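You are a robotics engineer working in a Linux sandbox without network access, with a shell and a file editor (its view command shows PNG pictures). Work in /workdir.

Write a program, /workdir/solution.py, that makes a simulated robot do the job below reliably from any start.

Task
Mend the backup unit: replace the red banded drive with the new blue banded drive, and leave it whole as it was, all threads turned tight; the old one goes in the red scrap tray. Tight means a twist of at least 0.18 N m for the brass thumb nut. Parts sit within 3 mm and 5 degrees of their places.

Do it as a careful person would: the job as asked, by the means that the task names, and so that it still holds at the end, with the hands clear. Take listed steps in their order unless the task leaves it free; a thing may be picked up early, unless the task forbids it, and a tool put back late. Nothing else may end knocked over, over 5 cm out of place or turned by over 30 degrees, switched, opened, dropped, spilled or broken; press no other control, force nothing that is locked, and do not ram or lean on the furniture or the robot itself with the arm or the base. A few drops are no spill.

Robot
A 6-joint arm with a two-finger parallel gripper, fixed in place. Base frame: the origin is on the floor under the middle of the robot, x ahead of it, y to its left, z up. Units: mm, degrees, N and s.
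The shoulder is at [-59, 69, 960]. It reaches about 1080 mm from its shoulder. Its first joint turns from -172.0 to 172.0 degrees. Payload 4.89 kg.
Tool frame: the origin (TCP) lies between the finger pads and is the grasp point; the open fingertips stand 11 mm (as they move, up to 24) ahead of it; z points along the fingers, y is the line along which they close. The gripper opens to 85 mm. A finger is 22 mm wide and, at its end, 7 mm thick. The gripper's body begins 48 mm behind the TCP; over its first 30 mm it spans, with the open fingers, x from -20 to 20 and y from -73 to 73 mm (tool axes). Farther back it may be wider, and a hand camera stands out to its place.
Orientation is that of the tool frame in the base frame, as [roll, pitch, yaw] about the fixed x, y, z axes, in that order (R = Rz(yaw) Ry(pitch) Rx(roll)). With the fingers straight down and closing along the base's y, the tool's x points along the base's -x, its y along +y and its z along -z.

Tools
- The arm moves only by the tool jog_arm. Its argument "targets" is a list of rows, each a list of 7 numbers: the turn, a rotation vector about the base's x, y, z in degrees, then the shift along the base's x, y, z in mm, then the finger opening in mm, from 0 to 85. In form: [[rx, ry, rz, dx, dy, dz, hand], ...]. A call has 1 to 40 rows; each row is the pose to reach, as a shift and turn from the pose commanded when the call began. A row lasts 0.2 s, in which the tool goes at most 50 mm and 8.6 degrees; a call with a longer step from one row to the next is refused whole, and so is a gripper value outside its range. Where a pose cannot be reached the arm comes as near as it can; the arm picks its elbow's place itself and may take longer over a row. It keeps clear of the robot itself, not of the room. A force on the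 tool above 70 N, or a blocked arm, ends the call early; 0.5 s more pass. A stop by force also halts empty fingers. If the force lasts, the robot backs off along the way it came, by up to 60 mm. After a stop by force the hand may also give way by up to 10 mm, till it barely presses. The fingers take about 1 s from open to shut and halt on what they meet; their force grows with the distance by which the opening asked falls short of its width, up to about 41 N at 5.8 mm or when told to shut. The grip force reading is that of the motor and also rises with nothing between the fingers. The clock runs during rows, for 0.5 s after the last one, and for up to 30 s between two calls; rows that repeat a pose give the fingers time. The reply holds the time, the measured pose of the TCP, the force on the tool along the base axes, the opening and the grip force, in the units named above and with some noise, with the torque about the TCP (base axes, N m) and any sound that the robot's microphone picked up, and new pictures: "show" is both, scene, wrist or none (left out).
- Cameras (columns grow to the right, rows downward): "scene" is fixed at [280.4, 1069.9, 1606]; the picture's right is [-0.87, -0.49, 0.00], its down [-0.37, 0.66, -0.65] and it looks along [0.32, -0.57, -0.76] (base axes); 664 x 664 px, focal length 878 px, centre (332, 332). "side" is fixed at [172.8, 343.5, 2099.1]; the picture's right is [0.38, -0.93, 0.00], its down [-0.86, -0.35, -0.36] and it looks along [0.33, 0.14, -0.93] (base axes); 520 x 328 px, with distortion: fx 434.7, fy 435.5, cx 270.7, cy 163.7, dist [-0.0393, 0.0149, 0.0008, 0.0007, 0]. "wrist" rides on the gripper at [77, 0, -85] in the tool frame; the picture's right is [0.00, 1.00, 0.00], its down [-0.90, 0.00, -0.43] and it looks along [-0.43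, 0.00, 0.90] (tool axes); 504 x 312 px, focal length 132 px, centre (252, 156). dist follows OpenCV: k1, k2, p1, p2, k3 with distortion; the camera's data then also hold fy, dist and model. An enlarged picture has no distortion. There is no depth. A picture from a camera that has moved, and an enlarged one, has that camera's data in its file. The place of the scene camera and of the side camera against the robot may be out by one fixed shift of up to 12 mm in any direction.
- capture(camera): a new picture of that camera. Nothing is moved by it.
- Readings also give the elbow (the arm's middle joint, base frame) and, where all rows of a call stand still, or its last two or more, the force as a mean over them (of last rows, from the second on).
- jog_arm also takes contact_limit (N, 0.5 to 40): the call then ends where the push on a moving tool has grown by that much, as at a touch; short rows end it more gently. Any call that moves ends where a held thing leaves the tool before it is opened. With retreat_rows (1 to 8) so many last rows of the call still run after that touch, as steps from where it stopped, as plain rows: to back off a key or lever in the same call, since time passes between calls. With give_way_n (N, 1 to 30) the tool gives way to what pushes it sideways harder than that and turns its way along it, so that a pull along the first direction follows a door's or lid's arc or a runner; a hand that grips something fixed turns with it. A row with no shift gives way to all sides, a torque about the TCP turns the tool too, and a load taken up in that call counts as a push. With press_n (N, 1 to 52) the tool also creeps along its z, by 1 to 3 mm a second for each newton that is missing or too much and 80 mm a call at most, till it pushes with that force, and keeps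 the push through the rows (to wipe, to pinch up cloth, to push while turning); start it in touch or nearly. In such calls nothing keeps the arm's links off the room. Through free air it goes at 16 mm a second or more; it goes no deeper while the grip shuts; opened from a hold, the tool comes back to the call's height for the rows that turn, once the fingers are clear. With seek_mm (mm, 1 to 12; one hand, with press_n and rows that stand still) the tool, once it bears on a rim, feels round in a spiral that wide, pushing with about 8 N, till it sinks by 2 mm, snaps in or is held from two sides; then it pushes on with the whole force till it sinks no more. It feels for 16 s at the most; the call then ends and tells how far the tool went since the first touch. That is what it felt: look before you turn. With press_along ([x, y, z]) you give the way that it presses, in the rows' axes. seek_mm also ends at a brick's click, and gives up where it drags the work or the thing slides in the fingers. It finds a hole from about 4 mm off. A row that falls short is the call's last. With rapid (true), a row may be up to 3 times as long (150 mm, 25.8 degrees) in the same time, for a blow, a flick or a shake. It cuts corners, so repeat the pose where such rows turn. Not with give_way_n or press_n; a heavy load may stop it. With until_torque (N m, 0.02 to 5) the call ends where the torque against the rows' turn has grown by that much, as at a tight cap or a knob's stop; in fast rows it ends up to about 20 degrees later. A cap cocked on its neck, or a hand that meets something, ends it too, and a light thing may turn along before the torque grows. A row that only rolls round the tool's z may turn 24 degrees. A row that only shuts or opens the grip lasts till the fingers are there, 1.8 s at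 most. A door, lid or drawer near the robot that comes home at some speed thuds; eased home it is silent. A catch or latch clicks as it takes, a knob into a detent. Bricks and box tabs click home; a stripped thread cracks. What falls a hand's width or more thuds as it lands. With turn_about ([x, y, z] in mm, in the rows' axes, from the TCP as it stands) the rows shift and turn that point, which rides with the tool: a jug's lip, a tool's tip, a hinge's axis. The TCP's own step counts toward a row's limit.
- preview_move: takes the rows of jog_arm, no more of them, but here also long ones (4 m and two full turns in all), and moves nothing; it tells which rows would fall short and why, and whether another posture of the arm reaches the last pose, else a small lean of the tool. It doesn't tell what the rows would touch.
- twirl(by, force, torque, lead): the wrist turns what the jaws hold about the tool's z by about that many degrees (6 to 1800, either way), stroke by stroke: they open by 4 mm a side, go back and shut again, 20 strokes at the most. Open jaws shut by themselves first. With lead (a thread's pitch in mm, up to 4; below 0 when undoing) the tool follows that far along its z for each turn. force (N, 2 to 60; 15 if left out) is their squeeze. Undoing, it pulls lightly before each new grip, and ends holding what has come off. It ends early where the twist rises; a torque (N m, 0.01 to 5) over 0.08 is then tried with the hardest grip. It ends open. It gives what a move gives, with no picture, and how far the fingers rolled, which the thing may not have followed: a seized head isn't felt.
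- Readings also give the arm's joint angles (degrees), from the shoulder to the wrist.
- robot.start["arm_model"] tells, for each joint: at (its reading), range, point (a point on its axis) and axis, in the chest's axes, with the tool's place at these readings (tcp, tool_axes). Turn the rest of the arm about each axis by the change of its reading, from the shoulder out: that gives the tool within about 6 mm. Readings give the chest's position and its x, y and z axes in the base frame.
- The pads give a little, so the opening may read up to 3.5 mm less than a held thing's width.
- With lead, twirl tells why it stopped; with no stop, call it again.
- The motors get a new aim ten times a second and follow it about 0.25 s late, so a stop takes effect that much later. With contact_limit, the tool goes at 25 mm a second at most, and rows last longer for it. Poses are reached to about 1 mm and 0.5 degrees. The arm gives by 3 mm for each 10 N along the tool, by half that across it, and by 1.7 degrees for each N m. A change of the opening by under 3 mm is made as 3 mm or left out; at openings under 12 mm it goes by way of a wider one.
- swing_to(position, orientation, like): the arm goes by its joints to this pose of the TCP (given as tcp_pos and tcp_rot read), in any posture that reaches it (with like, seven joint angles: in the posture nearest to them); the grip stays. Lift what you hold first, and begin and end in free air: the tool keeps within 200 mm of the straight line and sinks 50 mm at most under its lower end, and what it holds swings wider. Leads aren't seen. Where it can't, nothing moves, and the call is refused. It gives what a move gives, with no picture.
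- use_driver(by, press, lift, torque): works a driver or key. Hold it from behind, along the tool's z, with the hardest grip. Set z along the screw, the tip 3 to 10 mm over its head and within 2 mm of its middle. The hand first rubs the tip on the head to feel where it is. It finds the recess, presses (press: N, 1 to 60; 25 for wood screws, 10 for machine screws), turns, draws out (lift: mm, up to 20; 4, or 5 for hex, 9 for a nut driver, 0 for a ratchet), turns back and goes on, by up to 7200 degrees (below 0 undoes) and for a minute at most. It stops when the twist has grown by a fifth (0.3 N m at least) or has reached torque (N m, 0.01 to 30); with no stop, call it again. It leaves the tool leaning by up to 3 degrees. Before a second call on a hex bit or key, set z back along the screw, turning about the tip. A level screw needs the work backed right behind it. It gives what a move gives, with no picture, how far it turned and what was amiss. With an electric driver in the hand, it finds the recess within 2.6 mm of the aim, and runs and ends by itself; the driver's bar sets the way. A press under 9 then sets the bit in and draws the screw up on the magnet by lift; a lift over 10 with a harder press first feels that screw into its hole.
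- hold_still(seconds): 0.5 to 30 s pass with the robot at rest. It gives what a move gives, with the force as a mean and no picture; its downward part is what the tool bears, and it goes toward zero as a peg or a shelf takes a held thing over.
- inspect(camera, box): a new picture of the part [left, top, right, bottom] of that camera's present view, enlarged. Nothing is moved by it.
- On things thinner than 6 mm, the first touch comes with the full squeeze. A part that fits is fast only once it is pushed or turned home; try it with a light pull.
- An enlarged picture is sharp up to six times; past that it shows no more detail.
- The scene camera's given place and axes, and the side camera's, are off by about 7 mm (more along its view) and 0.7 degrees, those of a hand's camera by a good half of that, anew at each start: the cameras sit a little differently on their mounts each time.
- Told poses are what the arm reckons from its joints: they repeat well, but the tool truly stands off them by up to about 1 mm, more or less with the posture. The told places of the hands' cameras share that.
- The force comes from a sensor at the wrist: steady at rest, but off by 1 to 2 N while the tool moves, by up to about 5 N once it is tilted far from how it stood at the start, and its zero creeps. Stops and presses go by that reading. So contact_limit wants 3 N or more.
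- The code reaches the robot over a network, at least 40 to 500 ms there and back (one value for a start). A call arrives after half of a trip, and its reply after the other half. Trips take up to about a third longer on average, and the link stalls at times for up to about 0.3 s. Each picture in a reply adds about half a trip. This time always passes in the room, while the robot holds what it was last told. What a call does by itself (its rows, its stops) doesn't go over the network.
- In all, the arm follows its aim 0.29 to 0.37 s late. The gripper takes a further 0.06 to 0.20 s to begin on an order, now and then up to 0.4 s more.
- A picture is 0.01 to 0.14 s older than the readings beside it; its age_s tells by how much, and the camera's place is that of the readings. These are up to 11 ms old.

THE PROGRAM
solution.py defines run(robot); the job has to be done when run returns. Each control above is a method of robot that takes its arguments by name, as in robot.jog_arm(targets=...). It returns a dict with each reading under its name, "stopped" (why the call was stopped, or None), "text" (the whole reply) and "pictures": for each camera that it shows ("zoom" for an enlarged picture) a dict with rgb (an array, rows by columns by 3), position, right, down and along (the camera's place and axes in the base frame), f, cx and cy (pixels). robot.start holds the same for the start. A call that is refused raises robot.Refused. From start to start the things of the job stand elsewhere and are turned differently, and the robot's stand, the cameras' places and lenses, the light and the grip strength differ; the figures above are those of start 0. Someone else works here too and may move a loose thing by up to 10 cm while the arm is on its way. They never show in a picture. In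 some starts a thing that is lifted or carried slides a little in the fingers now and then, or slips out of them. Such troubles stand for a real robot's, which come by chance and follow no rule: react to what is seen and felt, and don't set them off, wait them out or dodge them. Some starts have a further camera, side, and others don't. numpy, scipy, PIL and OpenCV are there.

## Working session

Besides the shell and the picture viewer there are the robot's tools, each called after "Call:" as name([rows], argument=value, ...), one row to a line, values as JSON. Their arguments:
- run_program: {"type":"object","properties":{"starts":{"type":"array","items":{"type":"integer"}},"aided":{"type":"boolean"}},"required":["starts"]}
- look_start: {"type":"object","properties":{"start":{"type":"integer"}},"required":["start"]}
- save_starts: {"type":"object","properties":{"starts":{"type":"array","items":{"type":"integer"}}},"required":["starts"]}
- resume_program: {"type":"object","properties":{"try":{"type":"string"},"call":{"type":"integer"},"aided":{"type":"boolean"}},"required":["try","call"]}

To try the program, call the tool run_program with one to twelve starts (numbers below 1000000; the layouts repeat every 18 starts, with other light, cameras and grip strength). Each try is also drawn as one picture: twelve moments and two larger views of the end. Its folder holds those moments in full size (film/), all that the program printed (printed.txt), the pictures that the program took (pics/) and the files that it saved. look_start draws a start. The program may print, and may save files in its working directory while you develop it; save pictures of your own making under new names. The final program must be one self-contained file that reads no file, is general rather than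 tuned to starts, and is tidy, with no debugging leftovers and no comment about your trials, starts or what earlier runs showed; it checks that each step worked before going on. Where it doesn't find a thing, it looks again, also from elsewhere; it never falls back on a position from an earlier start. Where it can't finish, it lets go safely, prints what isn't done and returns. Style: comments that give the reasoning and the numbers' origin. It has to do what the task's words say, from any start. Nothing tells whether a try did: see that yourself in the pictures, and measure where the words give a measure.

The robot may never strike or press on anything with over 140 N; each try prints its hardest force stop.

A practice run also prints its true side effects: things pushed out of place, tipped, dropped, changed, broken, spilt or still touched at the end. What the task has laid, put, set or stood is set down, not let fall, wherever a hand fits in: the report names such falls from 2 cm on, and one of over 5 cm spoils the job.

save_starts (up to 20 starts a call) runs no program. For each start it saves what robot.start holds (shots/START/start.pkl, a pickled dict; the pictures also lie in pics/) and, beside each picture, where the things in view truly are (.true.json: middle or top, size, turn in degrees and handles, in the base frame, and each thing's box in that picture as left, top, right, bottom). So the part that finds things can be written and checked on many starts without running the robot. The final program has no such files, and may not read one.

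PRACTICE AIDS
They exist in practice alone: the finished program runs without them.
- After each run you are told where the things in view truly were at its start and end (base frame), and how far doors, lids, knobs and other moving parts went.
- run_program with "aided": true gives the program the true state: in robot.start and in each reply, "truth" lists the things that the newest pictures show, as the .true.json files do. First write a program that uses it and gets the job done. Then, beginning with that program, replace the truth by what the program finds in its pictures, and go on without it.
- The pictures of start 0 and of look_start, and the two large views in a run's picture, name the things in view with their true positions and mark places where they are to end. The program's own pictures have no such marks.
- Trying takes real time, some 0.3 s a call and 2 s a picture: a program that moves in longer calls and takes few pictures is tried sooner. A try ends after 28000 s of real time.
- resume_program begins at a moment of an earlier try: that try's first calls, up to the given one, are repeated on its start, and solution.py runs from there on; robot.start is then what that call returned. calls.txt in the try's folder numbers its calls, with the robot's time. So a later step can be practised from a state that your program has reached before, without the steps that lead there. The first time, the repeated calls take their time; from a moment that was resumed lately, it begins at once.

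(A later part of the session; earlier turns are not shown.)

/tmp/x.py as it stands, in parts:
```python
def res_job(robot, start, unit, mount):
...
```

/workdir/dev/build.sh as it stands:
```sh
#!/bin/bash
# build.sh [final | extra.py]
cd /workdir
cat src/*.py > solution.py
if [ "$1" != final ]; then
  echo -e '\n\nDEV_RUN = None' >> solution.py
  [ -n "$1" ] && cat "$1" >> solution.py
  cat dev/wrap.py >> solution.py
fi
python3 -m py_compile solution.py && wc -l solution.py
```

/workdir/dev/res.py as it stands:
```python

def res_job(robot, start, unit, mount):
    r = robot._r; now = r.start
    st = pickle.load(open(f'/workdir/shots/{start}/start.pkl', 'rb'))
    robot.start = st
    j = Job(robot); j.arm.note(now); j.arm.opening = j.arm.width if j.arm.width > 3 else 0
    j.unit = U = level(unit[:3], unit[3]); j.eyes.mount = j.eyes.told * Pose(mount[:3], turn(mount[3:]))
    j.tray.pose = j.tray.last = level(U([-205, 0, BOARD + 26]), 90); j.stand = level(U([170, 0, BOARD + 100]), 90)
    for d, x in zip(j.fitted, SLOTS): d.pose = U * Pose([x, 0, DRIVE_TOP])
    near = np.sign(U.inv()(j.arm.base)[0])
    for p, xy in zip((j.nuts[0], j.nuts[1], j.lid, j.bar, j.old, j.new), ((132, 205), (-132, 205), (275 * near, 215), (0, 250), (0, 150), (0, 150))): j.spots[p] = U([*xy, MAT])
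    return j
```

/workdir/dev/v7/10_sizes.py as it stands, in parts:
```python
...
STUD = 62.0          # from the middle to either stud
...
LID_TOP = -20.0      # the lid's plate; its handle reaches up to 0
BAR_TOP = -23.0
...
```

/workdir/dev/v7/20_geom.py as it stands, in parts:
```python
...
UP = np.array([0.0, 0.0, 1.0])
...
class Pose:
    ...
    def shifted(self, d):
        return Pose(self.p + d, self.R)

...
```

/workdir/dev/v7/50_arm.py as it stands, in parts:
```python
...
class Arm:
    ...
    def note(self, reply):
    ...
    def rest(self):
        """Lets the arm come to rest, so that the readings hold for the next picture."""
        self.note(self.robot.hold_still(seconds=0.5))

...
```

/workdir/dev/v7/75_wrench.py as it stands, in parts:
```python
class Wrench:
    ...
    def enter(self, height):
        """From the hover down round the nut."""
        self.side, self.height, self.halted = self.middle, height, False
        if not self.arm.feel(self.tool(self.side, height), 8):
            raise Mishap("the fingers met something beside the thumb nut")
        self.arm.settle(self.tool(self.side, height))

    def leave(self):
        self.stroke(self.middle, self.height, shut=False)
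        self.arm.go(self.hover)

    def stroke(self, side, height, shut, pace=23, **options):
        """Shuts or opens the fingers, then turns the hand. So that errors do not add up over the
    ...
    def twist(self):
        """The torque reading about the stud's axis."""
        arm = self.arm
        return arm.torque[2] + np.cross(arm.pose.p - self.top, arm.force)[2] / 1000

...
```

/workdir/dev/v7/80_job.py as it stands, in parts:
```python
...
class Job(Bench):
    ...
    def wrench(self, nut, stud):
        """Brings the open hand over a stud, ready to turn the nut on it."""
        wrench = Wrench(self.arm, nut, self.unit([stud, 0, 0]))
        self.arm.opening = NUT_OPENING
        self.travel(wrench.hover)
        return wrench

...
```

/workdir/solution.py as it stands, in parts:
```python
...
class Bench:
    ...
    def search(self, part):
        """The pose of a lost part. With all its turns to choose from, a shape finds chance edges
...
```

```bash
cd /workdir; python3 dev/t15.py 034 180 184 192 195 196 202 210 2>&1 | cut -c1-220; for s in 192 210; do grep -E "< drive_in_tray" runs/034_start$s/log.txt | tr '\n' ' '; echo; done; dev/mis.sh 034 203 "did not get" 14 8 150; cat src/75_wrench.py
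```

```text
180 [-62.0] 0.13 0.17 0.25 0.25 0.36 0.40
180 [62.0] 0.09 0.14 0.15 0.27 0.26 0.30 0.41
184 [-62.0] 0.09 0.12 0.16 0.20 0.27 0.28 0.35 0.44
184 [62.0] 0.15 0.19 0.23 0.37 0.38
192 [-62.0] 0.18 0.20 0.23 0.28 0.30 0.36 0.15 0.17 0.51 0.55
192 [62.0] 0.15 0.30 0.30 0.36 0.39
195 [-62.0] 0.16 0.23 0.27 0.31 0.42 0.42
195 [62.0] 0.30 0.20 0.13 0.35 0.38 0.48
196 [-62.0] 0.13 0.22 0.25 0.28 0.34 0.40 0.40
196 [62.0] 0.08 0.14 0.29 0.27 0.37 0.46
202 [-62.0] 0.12 0.17 0.24 0.28 0.33 0.39
202 [62.0] 0.18 0.10 0.04 0.03 0.27 0.36
210 [-62.0] 0.24 0.22 0.14 0.02 0.19 0.29 0.33 0.38 0.49
210 [62.0] 0.30 0.23 0.14 0.19 0.36 0.46
   < drive_in_tray 0.0    < drive_in_tray 0.0    < drive_in_tray 1.0 
   < drive_in_tray 0.0    < drive_in_tray 1.0 
 #180 t359.1 [515.1 821.4 878.1] [180.0, -15.0, 90.1] F [ 0.4 -0.4 1. ] Mz 0.01 w 85.2 
 fit31 share 0.62 moved [-1.4 0.1 -2.8] -> [513.4 823.6 846.9] yaw 90.0 tilt 0.0 (0.2s)
 < confirm [513.4 823.6 846.9] yaw 90.0 tilt 0.0 TRUE 
 #183 t362.2 [513.6 821.7 859.4] [180.0, -15.0, 90.2] F [-0.3 -0.6 1. ] Mz -0.01 w 85.2 
 fit32 share 0.64 moved [ 0.2 0. -0.1] -> [513.6 823.6 846.8] yaw 90.0 tilt 0.0 (0.2s)
 < confirm [513.6 823.6 846.8] yaw 90.0 tilt 0.0 TRUE 
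 #186 t364.8 [513.6 821.7 857.8] [180.0, -15.0, 89.6] F [ 0.2 -0.4 0.9] Mz 0.02 w 85.2 
 #187 t366.5 [513.4 821.6 834.1] [180.0, -14.9, 90.2] F [-0.2 -0.2 0.9] Mz -0.01 w 85.2 
 #188 t368.6 [513.6 821.6 834.5] [180.0, -14.9, 90.1] F [ 0.1 -0.2 1. ] Mz -0.02 w 69.9 
> lift blue banded drive []
 #189 t371.5 [512.8 821.4 874.2] [-179.9, -15.1, 90.2] F [-2.8 -0.8 6.6] Mz -0.03 w 0.0 stopped in row 8: the held thing left th 
!! Mishap the blue banded drive slipped out of the fingers
> clear_hand []
 #190 t372.6 [513.3 821.1 933.7] [180.0, -15.0, 90.2] F [0.4 0.2 0.1] Mz 0.01 w 0.0 stopped in row 3: the held thing left th 
!! Mishap the arm did not get where it was sent
> clear_hand []
 #191 t373.7 [513. 821. 937.3] [180.0, -15.1, 90.2] F [-0.8 -0.3 0.2] Mz -0.04 w 0.0 
> fit_new_drive []
> take blue banded drive []
> search blue banded drive []
 #192 t377.0 [ 522.5 734.4 1002.8] [-180.0, 0.1, -179.9] F [ 0.1 -0.6 0.1] Mz 0.00 w 0.0 
 #195 t379.6 [ 458.5 770.6 1003.3] [-180.0, 0.2, -179.9] F [0. 0. 0.5] Mz -0.01 w 0.0 
> examine blue banded drive []
class Wrench:
    """The fingers round a nut, turning it by strokes about its stud. Where the arm cannot
    reach with the fingers straight down, the hand leans towards the robot and the strokes
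    are shorter. `side` is the camera's heading, and `height` that of the nut's top as the
    fingers take it, over its place when tight."""

    def __init__(self, arm, nut, top):
        self.arm, self.nut, self.top = arm, nut, top
        inward = heading(arm.base - top)
        for self.lean in (0, -20, -25, -30):
            sides = [side for side in inward + np.arange(-180, 181, 4) if arm.reaches(self.tool(side, 12))]
            run = max(np.split(sides, np.flatnonzero(np.diff(sides) > 5) + 1), key=len)
            if len(run) > 25 and arm.reaches(self.tool(run.mean(), 45)):
                break
        else:
            raise Unfinished("a thumb nut is out of reach")
        self.low, self.middle, self.high = run[0] + 2, run.mean(), run[-1] - 2
        self.side, self.height, self.halted = self.middle, 1.0, False
        self.lead = PITCH * (self.high - self.low) / 360   # of a whole stroke
        self.hover = self.tool(self.middle, 32)

    def tool(self, side, height):
        return self.nut.grasp(level(self.top + height * UP, side + 180), 1, self.lean)

    def enter(self, height):
        """From the hover down round the nut."""
        self.side, self.height, self.halted = self.middle, height, False
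        if not self.arm.feel(self.tool(self.side, height), 8):
            raise Mishap("the fingers met something beside the thumb nut")
        self.arm.settle(self.tool(self.side, height))

    def leave(self):
        self.stroke(self.middle, self.height, shut=False)
        self.arm.go(self.hover)

    def stroke(self, side, height, shut, pace=23, **options):
        """Shuts or opens the fingers, then turns the hand. So that errors do not add up over the
        strokes, the rows count from the planned pose, or from where a stop has left the hand."""
        arm = self.arm
        arm.opening = 0 if shut else NUT_OPENING
        # A row may roll the upright tool by 24 degrees, but turn a leaning one only by 8.6.
        count = int(abs(side - self.side) / (8.4 if self.lean else pace)) + 2
        path = [self.tool(*step) for step in np.linspace((self.side, self.height), (side, height), count)]
        path = [arm.pose] * self.halted + path
        self.halted = not arm.follow(path, origin=path[0], **options)
        self.side = self.middle + wrap(heading(arm.pose.R[:, 0]) - self.middle) if self.halted else side
        self.height = height
        if shut and abs(arm.width - self.nut.widths[1]) > 3:
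            raise Mishap("the fingers did not close on the thumb nut")

    def undo(self):
        """Turns the nut until it is free, and returns the grip on it."""
        for count in range(1, int(12 / self.lead)):
            self.stroke(self.low, min(self.height, THREAD + 1), shut=False)
            grip = Grip(self.tool(self.low, self.height).inv() * Pose(self.top + THREAD * UP), self.nut.widths[1])
            self.stroke(self.high, self.height + self.lead, shut=True)
            if self.height > THREAD - 1 and count % round(1 / self.lead) == 0 and self.comes_up():
                self.stroke(self.middle if self.lean else self.high, self.height, shut=True)
                return grip
        raise Unfinished("a thumb nut does not come off")

    def comes_up(self):
        """Tries the nut with a light pull. Each step of 2.7 mm pulls with about 9 N at one that
        still holds, and the unit lifts at 17 N. The last turn of the thread has 2 mm of play."""
        height = self.height
        for pull in (2.7, 5.4):
            before = self.arm.pose.p[2]
            self.stroke(self.high, height + pull, shut=True)
            if self.arm.pose.p[2] < before + 1.5:
                self.stroke(self.high, height, shut=True)
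                return False
        return True

    def run_down(self):
        """Turns the nut down until it bears. Slow rows keep the overshoot of the stop small. The
        torque reading drifts over a leaning stroke, so only a stop early in a stroke counts."""
        height = self.height
        for _ in range(int(11 / self.lead)):
            self.stroke(self.high, height, shut=False)
            # The hand sinks 1 mm more than the thread, which presses the nut on with 3 N.
            self.stroke(self.low, height - self.lead - 1, shut=True, pace=11,
                        until_torque=0.18 if self.lean else 0.1)
            if self.high - self.side < 60:
                return
            height = max(height - PITCH * (self.high - self.side) / 360, 2)

    def twist(self):
        """The torque reading about the stud's axis."""
        arm = self.arm
        return arm.torque[2] + np.cross(arm.pose.p - self.top, arm.force)[2] / 1000

    def tighten(self):
        """Turns the nut on by steps of 4 degrees, each of which adds about 0.05 N m. The reading
        wavers by 0.03 N m, so two steps are averaged and twice the torque asked is aimed at;
        not far above that the pads ride over the knurl."""
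        self.stroke(self.middle + 45, self.height, shut=False)
        rest, last, best = self.twist(), 0.0, 0.0
        for _ in range(24):
            self.stroke(self.side - 4, self.height, shut=True)
            before, last = last, self.twist() - rest
            best = max(best, (before + last) / 2)
            if best >= 2 * TIGHT:
                break
        # What the reading still shows when the fingers are open was drift.
        self.stroke(self.side, self.height, shut=False)
        if best - max(self.twist() - rest, 0) < 1.5 * TIGHT:
            raise Mishap("the thumb nut does not get tight")
```

```bash
cd /workdir; ls runs/034_start210 | grep -v "^f[0-9]"; tail -3 runs/034_start210/calls.txt; grep "< calibrate" runs/034_start210/log.txt | tail -1; python3 -c "
import json
d=json.load(open('shots/166/pics/000_scene.true.json'))
d=d if isinstance(d,list) else d.get('things',d)
print([t for t in d if 'nut' in t['name']])"; cat src/50_arm.py; tail -12 runs/034_start210/log.txt | cut -c1-130
```

```text
calls.txt
film
film.png
log.txt
pics
printed.txt
solution.py
440 1059.8 s jog_arm
441 1061.2 s jog_arm
442 1062.7 s jog_arm
   < calibrate [513.9 704.7 892.9] yaw 90.1 tilt 0.0 miss 0.16 mount [  5.2   1.4 -10.6] rv[-0.2 -0.1 -0.2]
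[{'name': 'brass thumb nut', 'centre': [565.0, 766.0, 883.0], 'size': [26.0, 26.0, 20.0], 'yaw': -90.0, 'tilt': 0, 'foot_top_z': [873.0, 893.0], 'box': [292, 299, 309, 317]}, {'name': 'brass thumb nut', 'centre': [565.0, 642.0, 883.0], 'size': [26.0, 26.0, 20.0], 'yaw': -90.0, 'tilt': 0, 'foot_top_z': [873.0, 893.0], 'box': [318, 340, 337, 359]}]
# ---------------------------------------------------------------- the arm

def line(start, goal, step, twist=None):
    """Poses from start to goal, at most `step` mm and 8 degrees apart. `twist` picks the
    way round for the turn about the tool's own axis."""
    tip = swing(start.R[:, 2], goal.R[:, 2])
    roll = heading(((turn(tip) @ start.R).T @ goal.R)[:, 0])
    if twist is not None:
        roll = twist + wrap(roll - twist)
    count = int(max(np.linalg.norm(goal.p - start.p) / step, np.hypot(np.linalg.norm(tip), roll) / 8)) + 1
    return [Pose(start.p + k * (goal.p - start.p), turn(k * tip) @ start.R @ turn(k * roll * UP))
            for k in np.arange(1, count + 1) / count]


class Arm:
    """Moves the tool, and keeps the newest readings. `load` is the part in the fingers and
    `hold` the grip on it."""

    def __init__(self, robot):
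        self.robot, self.load, self.hold, self.opening, self.heard = robot, None, None, 85.0, ""
        self.note(robot.start)
        model = robot.start["arm_model"]
        points, axes, tcp = vec(*model["point"]), vec(*model["axis"]), vec(*model["tcp"])
        self.base = points[0] + robot.start["chest position"]
        self.offset = (tcp - points[0]) @ axes[1]      # of the wrist, beside the arm's plane
        self.link = (points[5] - tcp) @ axes[5]        # between the wrist's joints
        self.wrist = (tcp - points[5]) @ axes[6]       # from the wrist to the TCP
        bones = np.cross(points[[3, 4]] - points[[1, 3]], axes[1])
        # In its last few mm the straight elbow makes the arm slow and inexact.
        self.span = np.linalg.norm(bones, axis=1).sum() - 7

    @property
    def load_pose(self):
        return self.pose * self.hold.held

    def note(self, reply):
        rotation = Rotation.from_euler("xyz", reply["tcp_rot"], degrees=True)
        self.pose = Pose(reply["tcp_pos"], rotation.as_matrix())
        self.force = vec(*reply.get("mean force", reply["ft_force"]))
        self.torque = vec(*reply["ft_torque"])
        self.width = reply["grip_width"]
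        self.heard += str(reply.get("heard") or "")
        # The pads give by up to 3.5 mm.
        if self.load and self.width < self.hold.width - 4:
            part, self.load = self.load, None
            part.last = self.load_pose
            raise Mishap(f"the {part.name} slipped out of the fingers")
        return reply

    def rest(self):
        """Lets the arm come to rest, so that the readings hold for the next picture."""
        self.note(self.robot.hold_still(seconds=0.5))

    def wrist_joints(self, pose):
        """The middles of the wrist's three joints, from the tool back to the forearm."""
        last = pose([0, 0, -self.wrist])
        aside = np.degrees(np.arcsin(min(self.offset / np.hypot(*(last - self.base)[:2]), 1)))
        across = bearing(heading(last - self.base) - aside + 90)
        middle = last - self.link * normed(np.cross(pose.R[:, 2], across))
        return np.array([last, middle, middle - self.offset * across])

    def posture(self, pose):
        """How far upper arm and forearm must stretch for a pose, and the last joint's angle."""
        last, middle, first = self.wrist_joints(pose)
        return np.linalg.norm(first - self.base), -heading(pose.R.T @ (middle - last))

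    def reaches(self, pose):
        stretch, roll = self.posture(pose)
        return stretch <= self.span and abs(roll) <= 168

    def within_reach(self, pose):
        """The pose, drawn towards the robot as far as needed."""
        inward = bearing(heading(self.base - pose.p))
        while self.posture(pose)[0] > self.span and (self.base - pose.p) @ inward > 300:
            pose = pose.shifted(2 * inward)
        return pose

    def follow(self, path, origin=None, **options):
        """Runs through the poses, a row each; False if a stop ended it. The rows count from
        `origin`, where the arm was last sent, or else from where it is."""
        origin = origin or self.pose
        for first in range(0, len(path), 40):
            rows, spin = [], np.zeros(3)
            for pose in path[first:first + 40]:
                before, spin = spin, turn_vector(pose.R @ origin.R.T)
                if spin @ before < -90 ** 2:  # go on past half a turn
                    spin *= 1 - 360 / np.linalg.norm(spin)
                rows.append([float(v) for v in (*spin, *(pose.p - origin.p), self.opening)])
            if self.note(self.robot.jog_arm(targets=rows, **options))["stopped"]:
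                return False
            origin = pose
        return True

    def way(self, start, goal, step):
        """A line of poses that keeps the last joint within its range."""
        return line(start, goal, step, self.posture(goal)[1] - self.posture(start)[1])

    def go(self, *goals):
        """A move through free air; slower with a part in the fingers."""
        path = [self.within_reach(pose) for start, goal in zip((self.pose, *goals), goals)
                for pose in self.way(start, goal, 26 if self.load else 42)]
        if not self.follow(path + path[-1:]) or np.linalg.norm(self.pose.p - path[-1].p) > 8:
            raise Mishap("the arm did not get where it was sent")

    def settle(self, goal):
        """Each move ends up to 1 mm off, so the goal is sought up to three times."""
        for _ in range(3):
            self.go(goal)
            miss = self.pose.inv() * goal
            if np.hypot(*(self.pose.p - goal.p)[:2]) < 0.45 and np.abs(turn_vector(miss.R)).max() < 0.35:
                return

    def feel(self, goal, limit, step=5.0):
        """Moves until the force has changed by `limit`; True if the goal was reached."""
        return self.follow(line(self.pose, self.within_reach(goal), step), contact_limit=limit)

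    def grip(self, opening):
        self.opening, self.load = opening, None
        self.follow([self.pose])

    def rise_to(self, height):
        if self.pose.p[2] < height - 2:
            self.go(self.pose.shifted((height - self.pose.p[2]) * UP))

    def travel(self, goal, height):
        """To the goal by way of a safe height of the TCP."""
        self.rise_to(height)
        self.go(goal.shifted(max(height - goal.p[2], 0) * UP))
        if goal.p[2] < height - 1:
            self.go(goal)


@functools.cache
def hand_points(opening):
    """Points all over fingers, links, body and camera, in the tool frame."""
    tip, half = fingertips(opening), opening / 2
    outline = vec((11, half, tip - 38), (11, half, tip), (11, half + 7, tip), (11, half + 14, tip - 38),
                  (18, min(half + 45, 73), -42), (20, 73, -78), (38, 38, -100), (45, 45, -200))
    edge = np.concatenate([np.linspace(a, b, 6, endpoint=False) for a, b in zip(outline, outline[1:])])
    return np.concatenate([edge * (x, y, 1) for x in (-1, -0.5, 0, 0.5, 1) for y in (-1, 1)]
                          + [grid((-20, 0, 20), (-30, -15, 0, 15, 30), (-48,)),
                             grid((-64, -42, 42, 64, 81, 98), (-20, 0, 20), (-75, -115))])


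def distances(points, things):
    """Each point's distance from the nearest of the things (pose, box); negative inside."""
    local = np.array([(points - pose.p) @ pose.R for pose, _ in things])
    bounds = np.array([box for _, box in things], float)[:, :, None]
    beyond = np.maximum(bounds[:, 0] - local, local - bounds[:, 1])
    return (np.linalg.norm(np.maximum(beyond, 0), axis=2) + np.minimum(beyond.max(2), 0)).min(0)


  #433 t1050.1 [514.1 761.2 903.1] [-179.9, 19.9, -85.2] F [0.4 0.4 0.3] Mz 0.23 w 26.0  
  #434 t1051.3 [513.8 761.1 903.1] [180.0, 19.9, -89.2] F [ 0.3 -0.2  0.6] Mz 0.14 w 25.6  
  #435 t1052.6 [513.4 761.7 903.2] [179.9, 19.9, -93.2] F [ 0.8  0.9 -0.1] Mz 0.19 w 25.2  
  #436 t1053.9 [512.6 761.2 903.2] [-179.8, 19.8, -96.9] F [0.6 0.2 1. ] Mz 0.36 w 25.2  
  #437 t1055.1 [512.2 761.1 903.2] [-179.9, 19.8, -100.9] F [ 0.2 -1.6  0.6] Mz 0.46 w 25.2  
  #438 t1056.8 [512.2 761.1 903.2] [-179.9, 19.8, -101.5] F [ 0.6 -1.6  0.4] Mz 0.08 w 38.4  
  #439 t1058.5 [510.3 761.8 902.9] [179.9, 19.7, -122.8] F [ 1.1 -1.3  0.7] Mz 0.12 w 38.4  
  #440 t1059.8 [510.9 762.7 934.2] [-179.6, 20.2, -122.1] F [ 0.7 -1.9 -0.1] Mz 0.09 w 38.4  
> clear_hand  [120.0]
  #441 t1061.2 [511.  762.7 934.2] [-179.6, 20.2, -122.1] F [ 0.7 -1.9 -0.2] Mz 0.08 w 52.4  
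  #442 t1062.7 [ 510.9  762.4 1013. ] [-179.6, 20.2, -122.1] F [ 1.7 -1.1  0.8] Mz 0.12 w 52.4  
END
```

Call:
save_starts(starts=[210,195])

```text
shots/210: start.pkl, pics/000_scene.true.json, pics/000_wrist.true.json, pics/000_side.true.json
shots/195: start.pkl, pics/000_scene.true.json, pics/000_wrist.true.json, pics/000_side.true.json
```

```bash
cd /workdir; cat > /tmp/y.py <<'E'
def t(robot):
    j = res_job(robot, 210, (513.9, 704.7, 892.9, 90.1), (5.2, 1.4, -10.6, -0.2, -0.1, -0.2))
    U = j.unit; r = robot._r
    j.lid.pose, j.bar.pose = U.shifted(LID_TOP*UP), U.shifted(BAR_TOP*UP)
    def yaw(stud):
        rep = r.capture(camera='wrist')
        ts = [t for t in rep['truth'] if 'nut' in t['name'] and abs(t['centre'][1]-U([stud,0,0])[1])<10]
        return ts[0]['yaw'] if ts else None
    for nut, stud in zip(j.nuts, (STUD, -STUD)):
        w = j.wrench(nut, stud); w.enter(1.0)
        w.stroke(w.middle - 30, w.height, shut=False)
        j.arm.rest(); rest = w.twist(); out = [(0, yaw(stud), 0)]
        for k in range(14):
            w.stroke(w.side + 4, w.height, shut=True); j.arm.rest()
            out.append((4*k+4, yaw(stud), round(w.twist() - rest, 2)))
        print('undo', stud, 'lean', w.lean, ' '.join('%d:%s/%.2f' % o for o in out))
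        w.stroke(w.side, w.height, shut=False); j.arm.rest(); rest = w.twist(); out = [(0, yaw(stud), 0)]
        for k in range(20):
            w.stroke(w.side - 4, w.height, shut=True); j.arm.rest()
            out.append((4*k+4, yaw(stud), round(w.twist() - rest, 2)))
        print('do up', stud, ' '.join('%d:%s/%.2f' % o for o in out), j.arm.heard)
        w.leave()
DEV_RUN = t
E
cat dev/res.py /tmp/y.py > /tmp/x.py; dev/build.sh /tmp/x.py
```

```text
2057 solution.py
```

Call:
resume_program(try="034_start210", call=442, aided=true)

```text
start 210: the program ran to its end; ended at 1287 s after 229 calls; force stops 0; side effects: none; picture: runs/036_start210/film.png
truly, at the start (base frame, mm): silver unit lid middle [515.0, 704.0, 859.0], turned -90.0 degrees; blue banded drive middle [515.0, 874.0, 800.0], turned -90.0 degrees; brass thumb nut middle [515.0, 766.0, 883.0], turned -90.0 degrees; brass thumb nut middle [515.0, 642.0, 883.0], turned -90.0 degrees; red scrap tray top [515.0, 499.0, 754.0], turned 90.0 degrees; white plug middle [402.0, 146.0, 744.0], turned 0.0 degrees; black plug middle [350.0, 146.0, 745.0], turned 0.0 degrees; blue plug middle [298.0, 148.0, 746.0], turned 0.0 degrees; red plug middle [246.0, 146.0, 745.0], turned 0.0 degrees; mini computer middle [545.0, 61.0, 770.0], turned -90.0 degrees
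truly, at the end (base frame, mm): silver unit lid middle [515.0, 704.0, 858.0], turned -90.0 degrees; blue banded drive middle [515.0, 704.0, 810.0], turned -90.0 degrees; brass thumb nut middle [515.0, 766.0, 883.0], turned 88.0 degrees; brass thumb nut middle [515.0, 642.0, 883.0], turned 7.0 degrees; red banded drive middle [515.0, 498.0, 759.0], turned -67.0 degrees; red scrap tray top [515.0, 499.0, 754.0], turned 90.0 degrees; backup unit middle [515.0, 704.0, 817.0], turned -90.0 degrees; repair parts board middle [570.0, 704.0, 760.0], turned -90.0 degrees; red scrap tray middle [515.0, 499.0, 763.0], turned -90.0 degrees; backup unit leaflet middle [835.0, 827.0, 873.0], turned -88.0 degrees; teal staff t-shirt middle [711.0, 266.0, 796.0], its own corners (two of the hem, then the upper outer ends) [[622.0, 292.0, 746.0], [671.0, 274.0, 745.0], [614.0, 207.0, 759.0], [643.0, 217.0, 745.0]], the middle of its top edge [749.0, 269.0, 840.0], 10% lying open
undo 62.0 lean -20 0:95.0/0.00 4:99.0/-0.11 8:103.0/-0.15 12:107.0/-0.05 16:112.0/-0.06 20:116.0/-0.08 24:120.0/-0.07 28:124.0/-0.02 32:128.0/-0.07 36:132.0/-0.05 40:136.0/-0.07 44:140.0/-0.07 48:144.0/-0.08 52:148.0/-0.09 56:152.0/-0.07
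do up 62.0 0:152.0/0.00 4:148.0/-0.03 8:144.0/-0.05 12:140.0/0.03 16:137.0/0.04 20:134.0/0.04 24:131.0/0.05 28:127.0/0.11 32:123.0/0.09 36:119.0/0.07 40:115.0/0.03 44:112.0/0.11 48:108.0/0.09 52:105.0/0.10 56:102.0/0.11 60:99.0/0.14 64:96.0/0.14 68:93.0/0.31 72:90.0/0.25 76:88.0/0.21 80:88.0/0.17 
undo -62.0 lean 0 0:13.0/0.00 4:13.0/-0.05 8:13.0/-0.03 12:14.0/-0.10 16:14.0/-0.14 20:18.0/-0.14 24:22.0/-0.13 28:26.0/-0.06 32:30.0/-0.08 36:34.0/-0.04 40:38.0/-0.05 44:42.0/-0.05 48:46.0/-0.05 52:50.0/-0.02 56:55.0/-0.05
do up -62.0 0:55.0/0.00 4:50.0/-0.01 8:47.0/0.04 12:43.0/0.04 16:39.0/0.03 20:35.0/0.07 24:31.0/0.09 28:27.0/0.09 32:24.0/0.13 36:20.0/0.14 40:17.0/0.17 44:15.0/0.18 48:12.0/0.27 52:9.0/0.29 56:8.0/0.27 60:7.0/0.20 64:7.0/0.16 68:7.0/0.07 72:7.0/0.06 76:7.0/-0.02 80:7.0/0.25
```

```bash
cd /workdir; grep -A32 "^> tighten" runs/034_start210/log.txt | grep -E "#|tighten" | head -18 | cut -c1-110; cat > /tmp/y.py <<'E'
def t(robot):
    j = res_job(robot, 210, (513.9, 704.7, 892.9, 90.1), (5.2, 1.4, -10.6, -0.2, -0.1, -0.2))
    U = j.unit; r = robot._r; arm = j.arm
    j.lid.pose, j.bar.pose = U.shifted(LID_TOP*UP), U.shifted(BAR_TOP*UP)
    def yaw(stud):
        rep = r.capture(camera='wrist')
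        ts = [t for t in rep['truth'] if 'nut' in t['name'] and abs(t['centre'][1]-U([stud,0,0])[1])<10]
        return ts[0]['yaw'] if ts else None
    nut, stud = j.nuts[1], -STUD
    w = j.wrench(nut, stud); w.enter(1.0)
    def loosen(by=45):
        w.stroke(w.middle, w.height, shut=False)
        w.stroke(w.side + by, w.height, shut=True, pace=10)
    def mean(n=4):
        v = []
        for _ in range(n):
            arm.rest(); v.append(w.twist())
        return v
    # A: immediate reading against later ones
    loosen(); w.stroke(w.side, w.height, shut=False); rest = np.mean(mean()); print('rest %.2f yaw %s' % (rest, yaw(stud)))
    w.stroke(w.side - 12, w.height, shut=True, pace=4)
    for k in range(11):
        w.stroke(w.side - 4, w.height, shut=True); now = w.twist() - rest
        print('step', k, 'now %.2f' % now, 'later', np.round(np.array(mean(3)) - rest, 2), 'yaw', yaw(stud))
    w.stroke(w.side, w.height, shut=False); print('open', np.round(np.array(mean()) - rest, 2))
    # B: until_torque in very slow rows
    for lim in (0.1, 0.14, 0.18, 0.22, 0.26, 0.3, 0.36):
        loosen(40); y0 = yaw(stud); arm.rest()
        w.stroke(w.side - 55, w.height, shut=True, pace=1.5, until_torque=lim)
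        print('until', lim, 'from', y0, 'to', yaw(stud), 'halted', w.halted)
    # C: twirl
    loosen(40); w.stroke(w.middle, w.height, shut=False); print('loose', yaw(stud))
    for lim in (0.1, 0.18, 0.25, 0.3, 0.4):
        rep = r.twirl(by=60, force=30, torque=lim, lead=1.0); arm.note(rep)
        print('twirl', lim, yaw(stud), [l for l in rep['text'].split('\n') if 'N m' in l or 'roll' in l][:2])
DEV_RUN = t
E
cat dev/res.py /tmp/y.py > /tmp/x.py; dev/build.sh /tmp/x.py
```

```text
> tighten thumb nut [-62.0]
  #409 t1014.3 [514.9 643.1 931.9] [-179.8, 0.1, -135.2] F [ 0.2 -0.5  0.2] Mz -0.01 w 37.6  
  #410 t1016.5 [513.5 642.1 900.2] [179.7, -0.1, -135.3] F [ 0.4 -0.6  1.1] Mz 0.03 w 37.6  
  #411 t1017.8 [513.8 643.1 901.5] [-179.8, 0.0, -135.2] F [ 0.5 -0.4  1.1] Mz 0.00 w 37.6  
  #412 t1019.2 [513.7 643.  901.3] [-179.9, 0.1, -90.2] F [0.8 0.2 0.9] Mz 0.01 w 37.6  
  #413 t1021.1 [513.6 643.  901.3] [-179.9, 0.1, -93.8] F [-0.1 -0.5  1.7] Mz 0.24 w 26.0  
  #414 t1022.4 [513.6 643.  901.3] [-180.0, 0.1, -98.0] F [0.7 0.3 1.2] Mz 0.22 w 26.0  
  #415 t1023.6 [513.6 643.  901.3] [180.0, 0.1, -102.1] F [0.5 0.  1. ] Mz 0.14 w 25.6  
  #416 t1024.9 [513.7 643.  901.3] [179.9, 0.0, -106.3] F [-0.5 -0.5  1.2] Mz 0.02 w 25.6  
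  #417 t1026.2 [513.7 643.  901.3] [179.9, 0.0, -109.9] F [ 0.4 -0.7  1. ] Mz 0.19 w 25.2  
  #418 t1027.5 [513.7 643.  901.3] [179.9, 0.0, -113.8] F [ 1.1 -0.6  1.3] Mz 0.29 w 25.2  
  #419 t1028.7 [513.8 643.  901.3] [179.9, 0.0, -117.5] F [ 0.9 -1.6  1.8] Mz 0.33 w 25.2  
  #420 t1030.0 [513.8 643.  901.3] [179.9, 0.0, -121.7] F [ 1.1 -0.6  0.6] Mz 0.38 w 25.2  
  #421 t1031.2 [513.8 643.  901.3] [179.8, 0.0, -125.5] F [0.3 0.3 1.2] Mz 0.49 w 25.6  
  #422 t1032.9 [513.8 643.  901.3] [179.8, 0.0, -126.2] F [0.1 0.3 1.2] Mz 0.02 w 38.4  
  #423 t1034.2 [513.8 643.  901.2] [179.9, 0.0, -135.2] F [-0.1 -0.2  1.6] Mz 0.00 w 38.4  
  #424 t1035.4 [514.1 642.3 932. ] [179.9, 0.0, -135.2] F [-0.1 -0.3  0.6] Mz -0.01 w 38.4  
> tighten thumb nut [62.0]
2070 solution.py
```

Call:
resume_program(try="034_start210", call=442, aided=true)

```text
start 210: the program ran to its end; ended at 1325 s after 130 calls; force stops 0; side effects: none; picture: runs/037_start210/film.png
truly, at the start (base frame, mm): silver unit lid middle [515.0, 704.0, 859.0], turned -90.0 degrees; blue banded drive middle [515.0, 874.0, 800.0], turned -90.0 degrees; brass thumb nut middle [515.0, 766.0, 883.0], turned -90.0 degrees; brass thumb nut middle [515.0, 642.0, 883.0], turned -90.0 degrees; red scrap tray top [515.0, 499.0, 754.0], turned 90.0 degrees; white plug middle [402.0, 146.0, 744.0], turned 0.0 degrees; black plug middle [350.0, 146.0, 745.0], turned 0.0 degrees; blue plug middle [298.0, 148.0, 746.0], turned 0.0 degrees; red plug middle [246.0, 146.0, 745.0], turned 0.0 degrees; mini computer middle [545.0, 61.0, 770.0], turned -90.0 degrees
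truly, at the end (base frame, mm): silver unit lid middle [515.0, 704.0, 858.0], turned -90.0 degrees; brass thumb nut middle [515.0, 766.0, 883.0], turned 96.0 degrees; brass thumb nut middle [515.0, 642.0, 883.0], turned 10.0 degrees; red banded drive middle [515.0, 498.0, 759.0], turned -67.0 degrees; red scrap tray top [515.0, 499.0, 754.0], turned 90.0 degrees; backup unit middle [515.0, 704.0, 817.0], turned -90.0 degrees; repair parts board middle [570.0, 704.0, 760.0], turned -90.0 degrees; red scrap tray middle [515.0, 499.0, 763.0], turned -90.0 degrees; backup unit leaflet middle [835.0, 827.0, 873.0], turned -88.0 degrees; teal staff t-shirt middle [711.0, 266.0, 796.0], its own corners (two of the hem, then the upper outer ends) [[622.0, 292.0, 746.0], [671.0, 274.0, 745.0], [614.0, 207.0, 759.0], [643.0, 217.0, 745.0]], the middle of its top edge [749.0, 269.0, 840.0], 10% lying open; white washing tub middle [712.0, 267.0, 780.0], turned -90.0 degrees
rest -0.01 yaw 44.0
step 0 now 0.21 later [0.1 0.1 0. ] yaw 28.0
step 1 now 0.26 later [0.1 0.1 0. ] yaw 25.0
step 2 now 0.31 later [0.2 0.1 0.1] yaw 22.0
step 3 now 0.35 later [0.1 0.1 0.1] yaw 19.0
step 4 now 0.38 later [0.1 0.2 0.2] yaw 16.0
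step 5 now 0.46 later [0.3 0.1 0.2] yaw 13.0
step 6 now 0.46 later [0.2 0.2 0.2] yaw 11.0
step 7 now 0.38 later [0.2 0.2 0.1] yaw 10.0
step 8 now 0.33 later [0.2 0.1 0.2] yaw 10.0
step 9 now 0.23 later [ 0.1 -0.   0. ] yaw 10.0
step 10 now 0.17 later [ 0.1 -0.  -0. ] yaw 10.0
open [0. 0. 0. 0.]
until 0.1 from 37.0 to 37.0 halted True
until 0.14 from 77.0 to 34.0 halted True
until 0.18 from 73.0 to 29.0 halted True
until 0.22 from 70.0 to 26.0 halted True
until 0.26 from 66.0 to 26.0 halted True
until 0.3 from 66.0 to 22.0 halted True
until 0.36 from 62.0 to 18.0 halted True
loose 58.0
twirl 0.1 37.0 ['fingers rolled: 8.0']
twirl 0.18 29.0 ['fingers rolled: 0.0']
twirl 0.25 23.0 ['fingers rolled: 0.0']
twirl 0.3 16.0 ['fingers rolled: 0.0']
twirl 0.4 10.0 ['fingers rolled: 5.0']
```

```bash
cd /workdir; dev/build.sh final; cp solution.py dev/final_038.py; python3 - <<'E'
import ast,re
s=open('solution.py').read(); t=ast.parse(s)
print('long', [i+1 for i,l in enumerate(s.split('\n')) if len(l)>120])
names=[n.name for n in ast.walk(t) if isinstance(n,(ast.FunctionDef,ast.ClassDef))]
names+=[x.id for n in t.body if isinstance(n,ast.Assign) for tg in n.targets for x in ast.walk(tg) if isinstance(x,ast.Name)]
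names+=[(a.asname or a.name) for n in t.body if isinstance(n,(ast.Import,ast.ImportFrom)) for a in n.names]
print('unused',[n for n in set(names) if len(re.findall(r'\b'+n+r'\b',s))<2 and not n.startswith('__')])
print('io', re.findall(r'\b(open\(|pickle|truth|imwrite|imread|sleep|os\.)',s))
print([l.strip() for l in s.split('\n') if re.search(r'(?i)\b(trial|layout|debug|todo|earlier run|start \d)',l)])
print([l.strip() for l in s.split('\n') if 'print(' in l])
E
sed -n 1,27p solution.py; grep -n -A18 "def search(self" solution.py
```

```text
1917 solution.py
long []
unused []
io []
[]
['print("The old drive fell into the tray and is left as it lies.")', 'print(f"Trying again: {mishap}.")', 'print(f"Stopped: {reason}. Not done: {\'; \'.join(step[0] for step in steps[done:])}.")', 'print("The drive is replaced, the unit is closed and both nuts are tight.")', 'print(f"The hand may not be clear: {reason}.")']
"""Replaces the faulty drive of the backup unit.

Order of work: undo both thumb nuts, lift off the lid and the clamp bar, lay the red banded
drive in the scrap tray, push the blue banded one home, put bar, lid and nuts back, tighten.

The hand camera is calibrated on the two nuts. Every part is looked at just before it is
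gripped, looked at again between the fingers before it is set down, and lowered by touch.
Units are mm, degrees, N and N m.
"""
import functools
import itertools

import cv2
import numpy as np
from scipy.ndimage import gaussian_filter1d, maximum_filter1d
from scipy.optimize import least_squares
from scipy.spatial.transform import Rotation


class Mishap(Exception):
    """A step went wrong in a way that another attempt may mend."""


class Unfinished(Exception):
    """The job cannot go on."""


1096:    def search(self, part):
1097-        """The pose of a lost part. With all its turns to choose from, a shape finds chance edges
1098-        for up to 0.55 of its outline; so poor a match is followed up only if there is no better."""
1099-        last, found, most = part.last or self.unit, None, 0.5
1100-        for guess in self.suspects(part, last):
1101-            pose, share = self.examine(part, guess)
1102-            if share > most:
1103-                found, most = pose, share
1104-            if most > 0.62:
1105-                break
1106-        if not found:
1107-            raise Unfinished(f"the {part.name} is not to be found")
1108-        return max(part.twins(found), key=lambda twin: np.trace(last.R.T @ twin.R))
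1109-
1110-    def suspects(self, part, last):
1111-        """Rough poses of what may be the part: round its last place, then all over the bench. Each
1112-        place is seen from three sides, since the unit may hide the part and glare may bleach it."""
1113-        def distance(point):
1114-            return np.linalg.norm((point - last.p)[:2])
```

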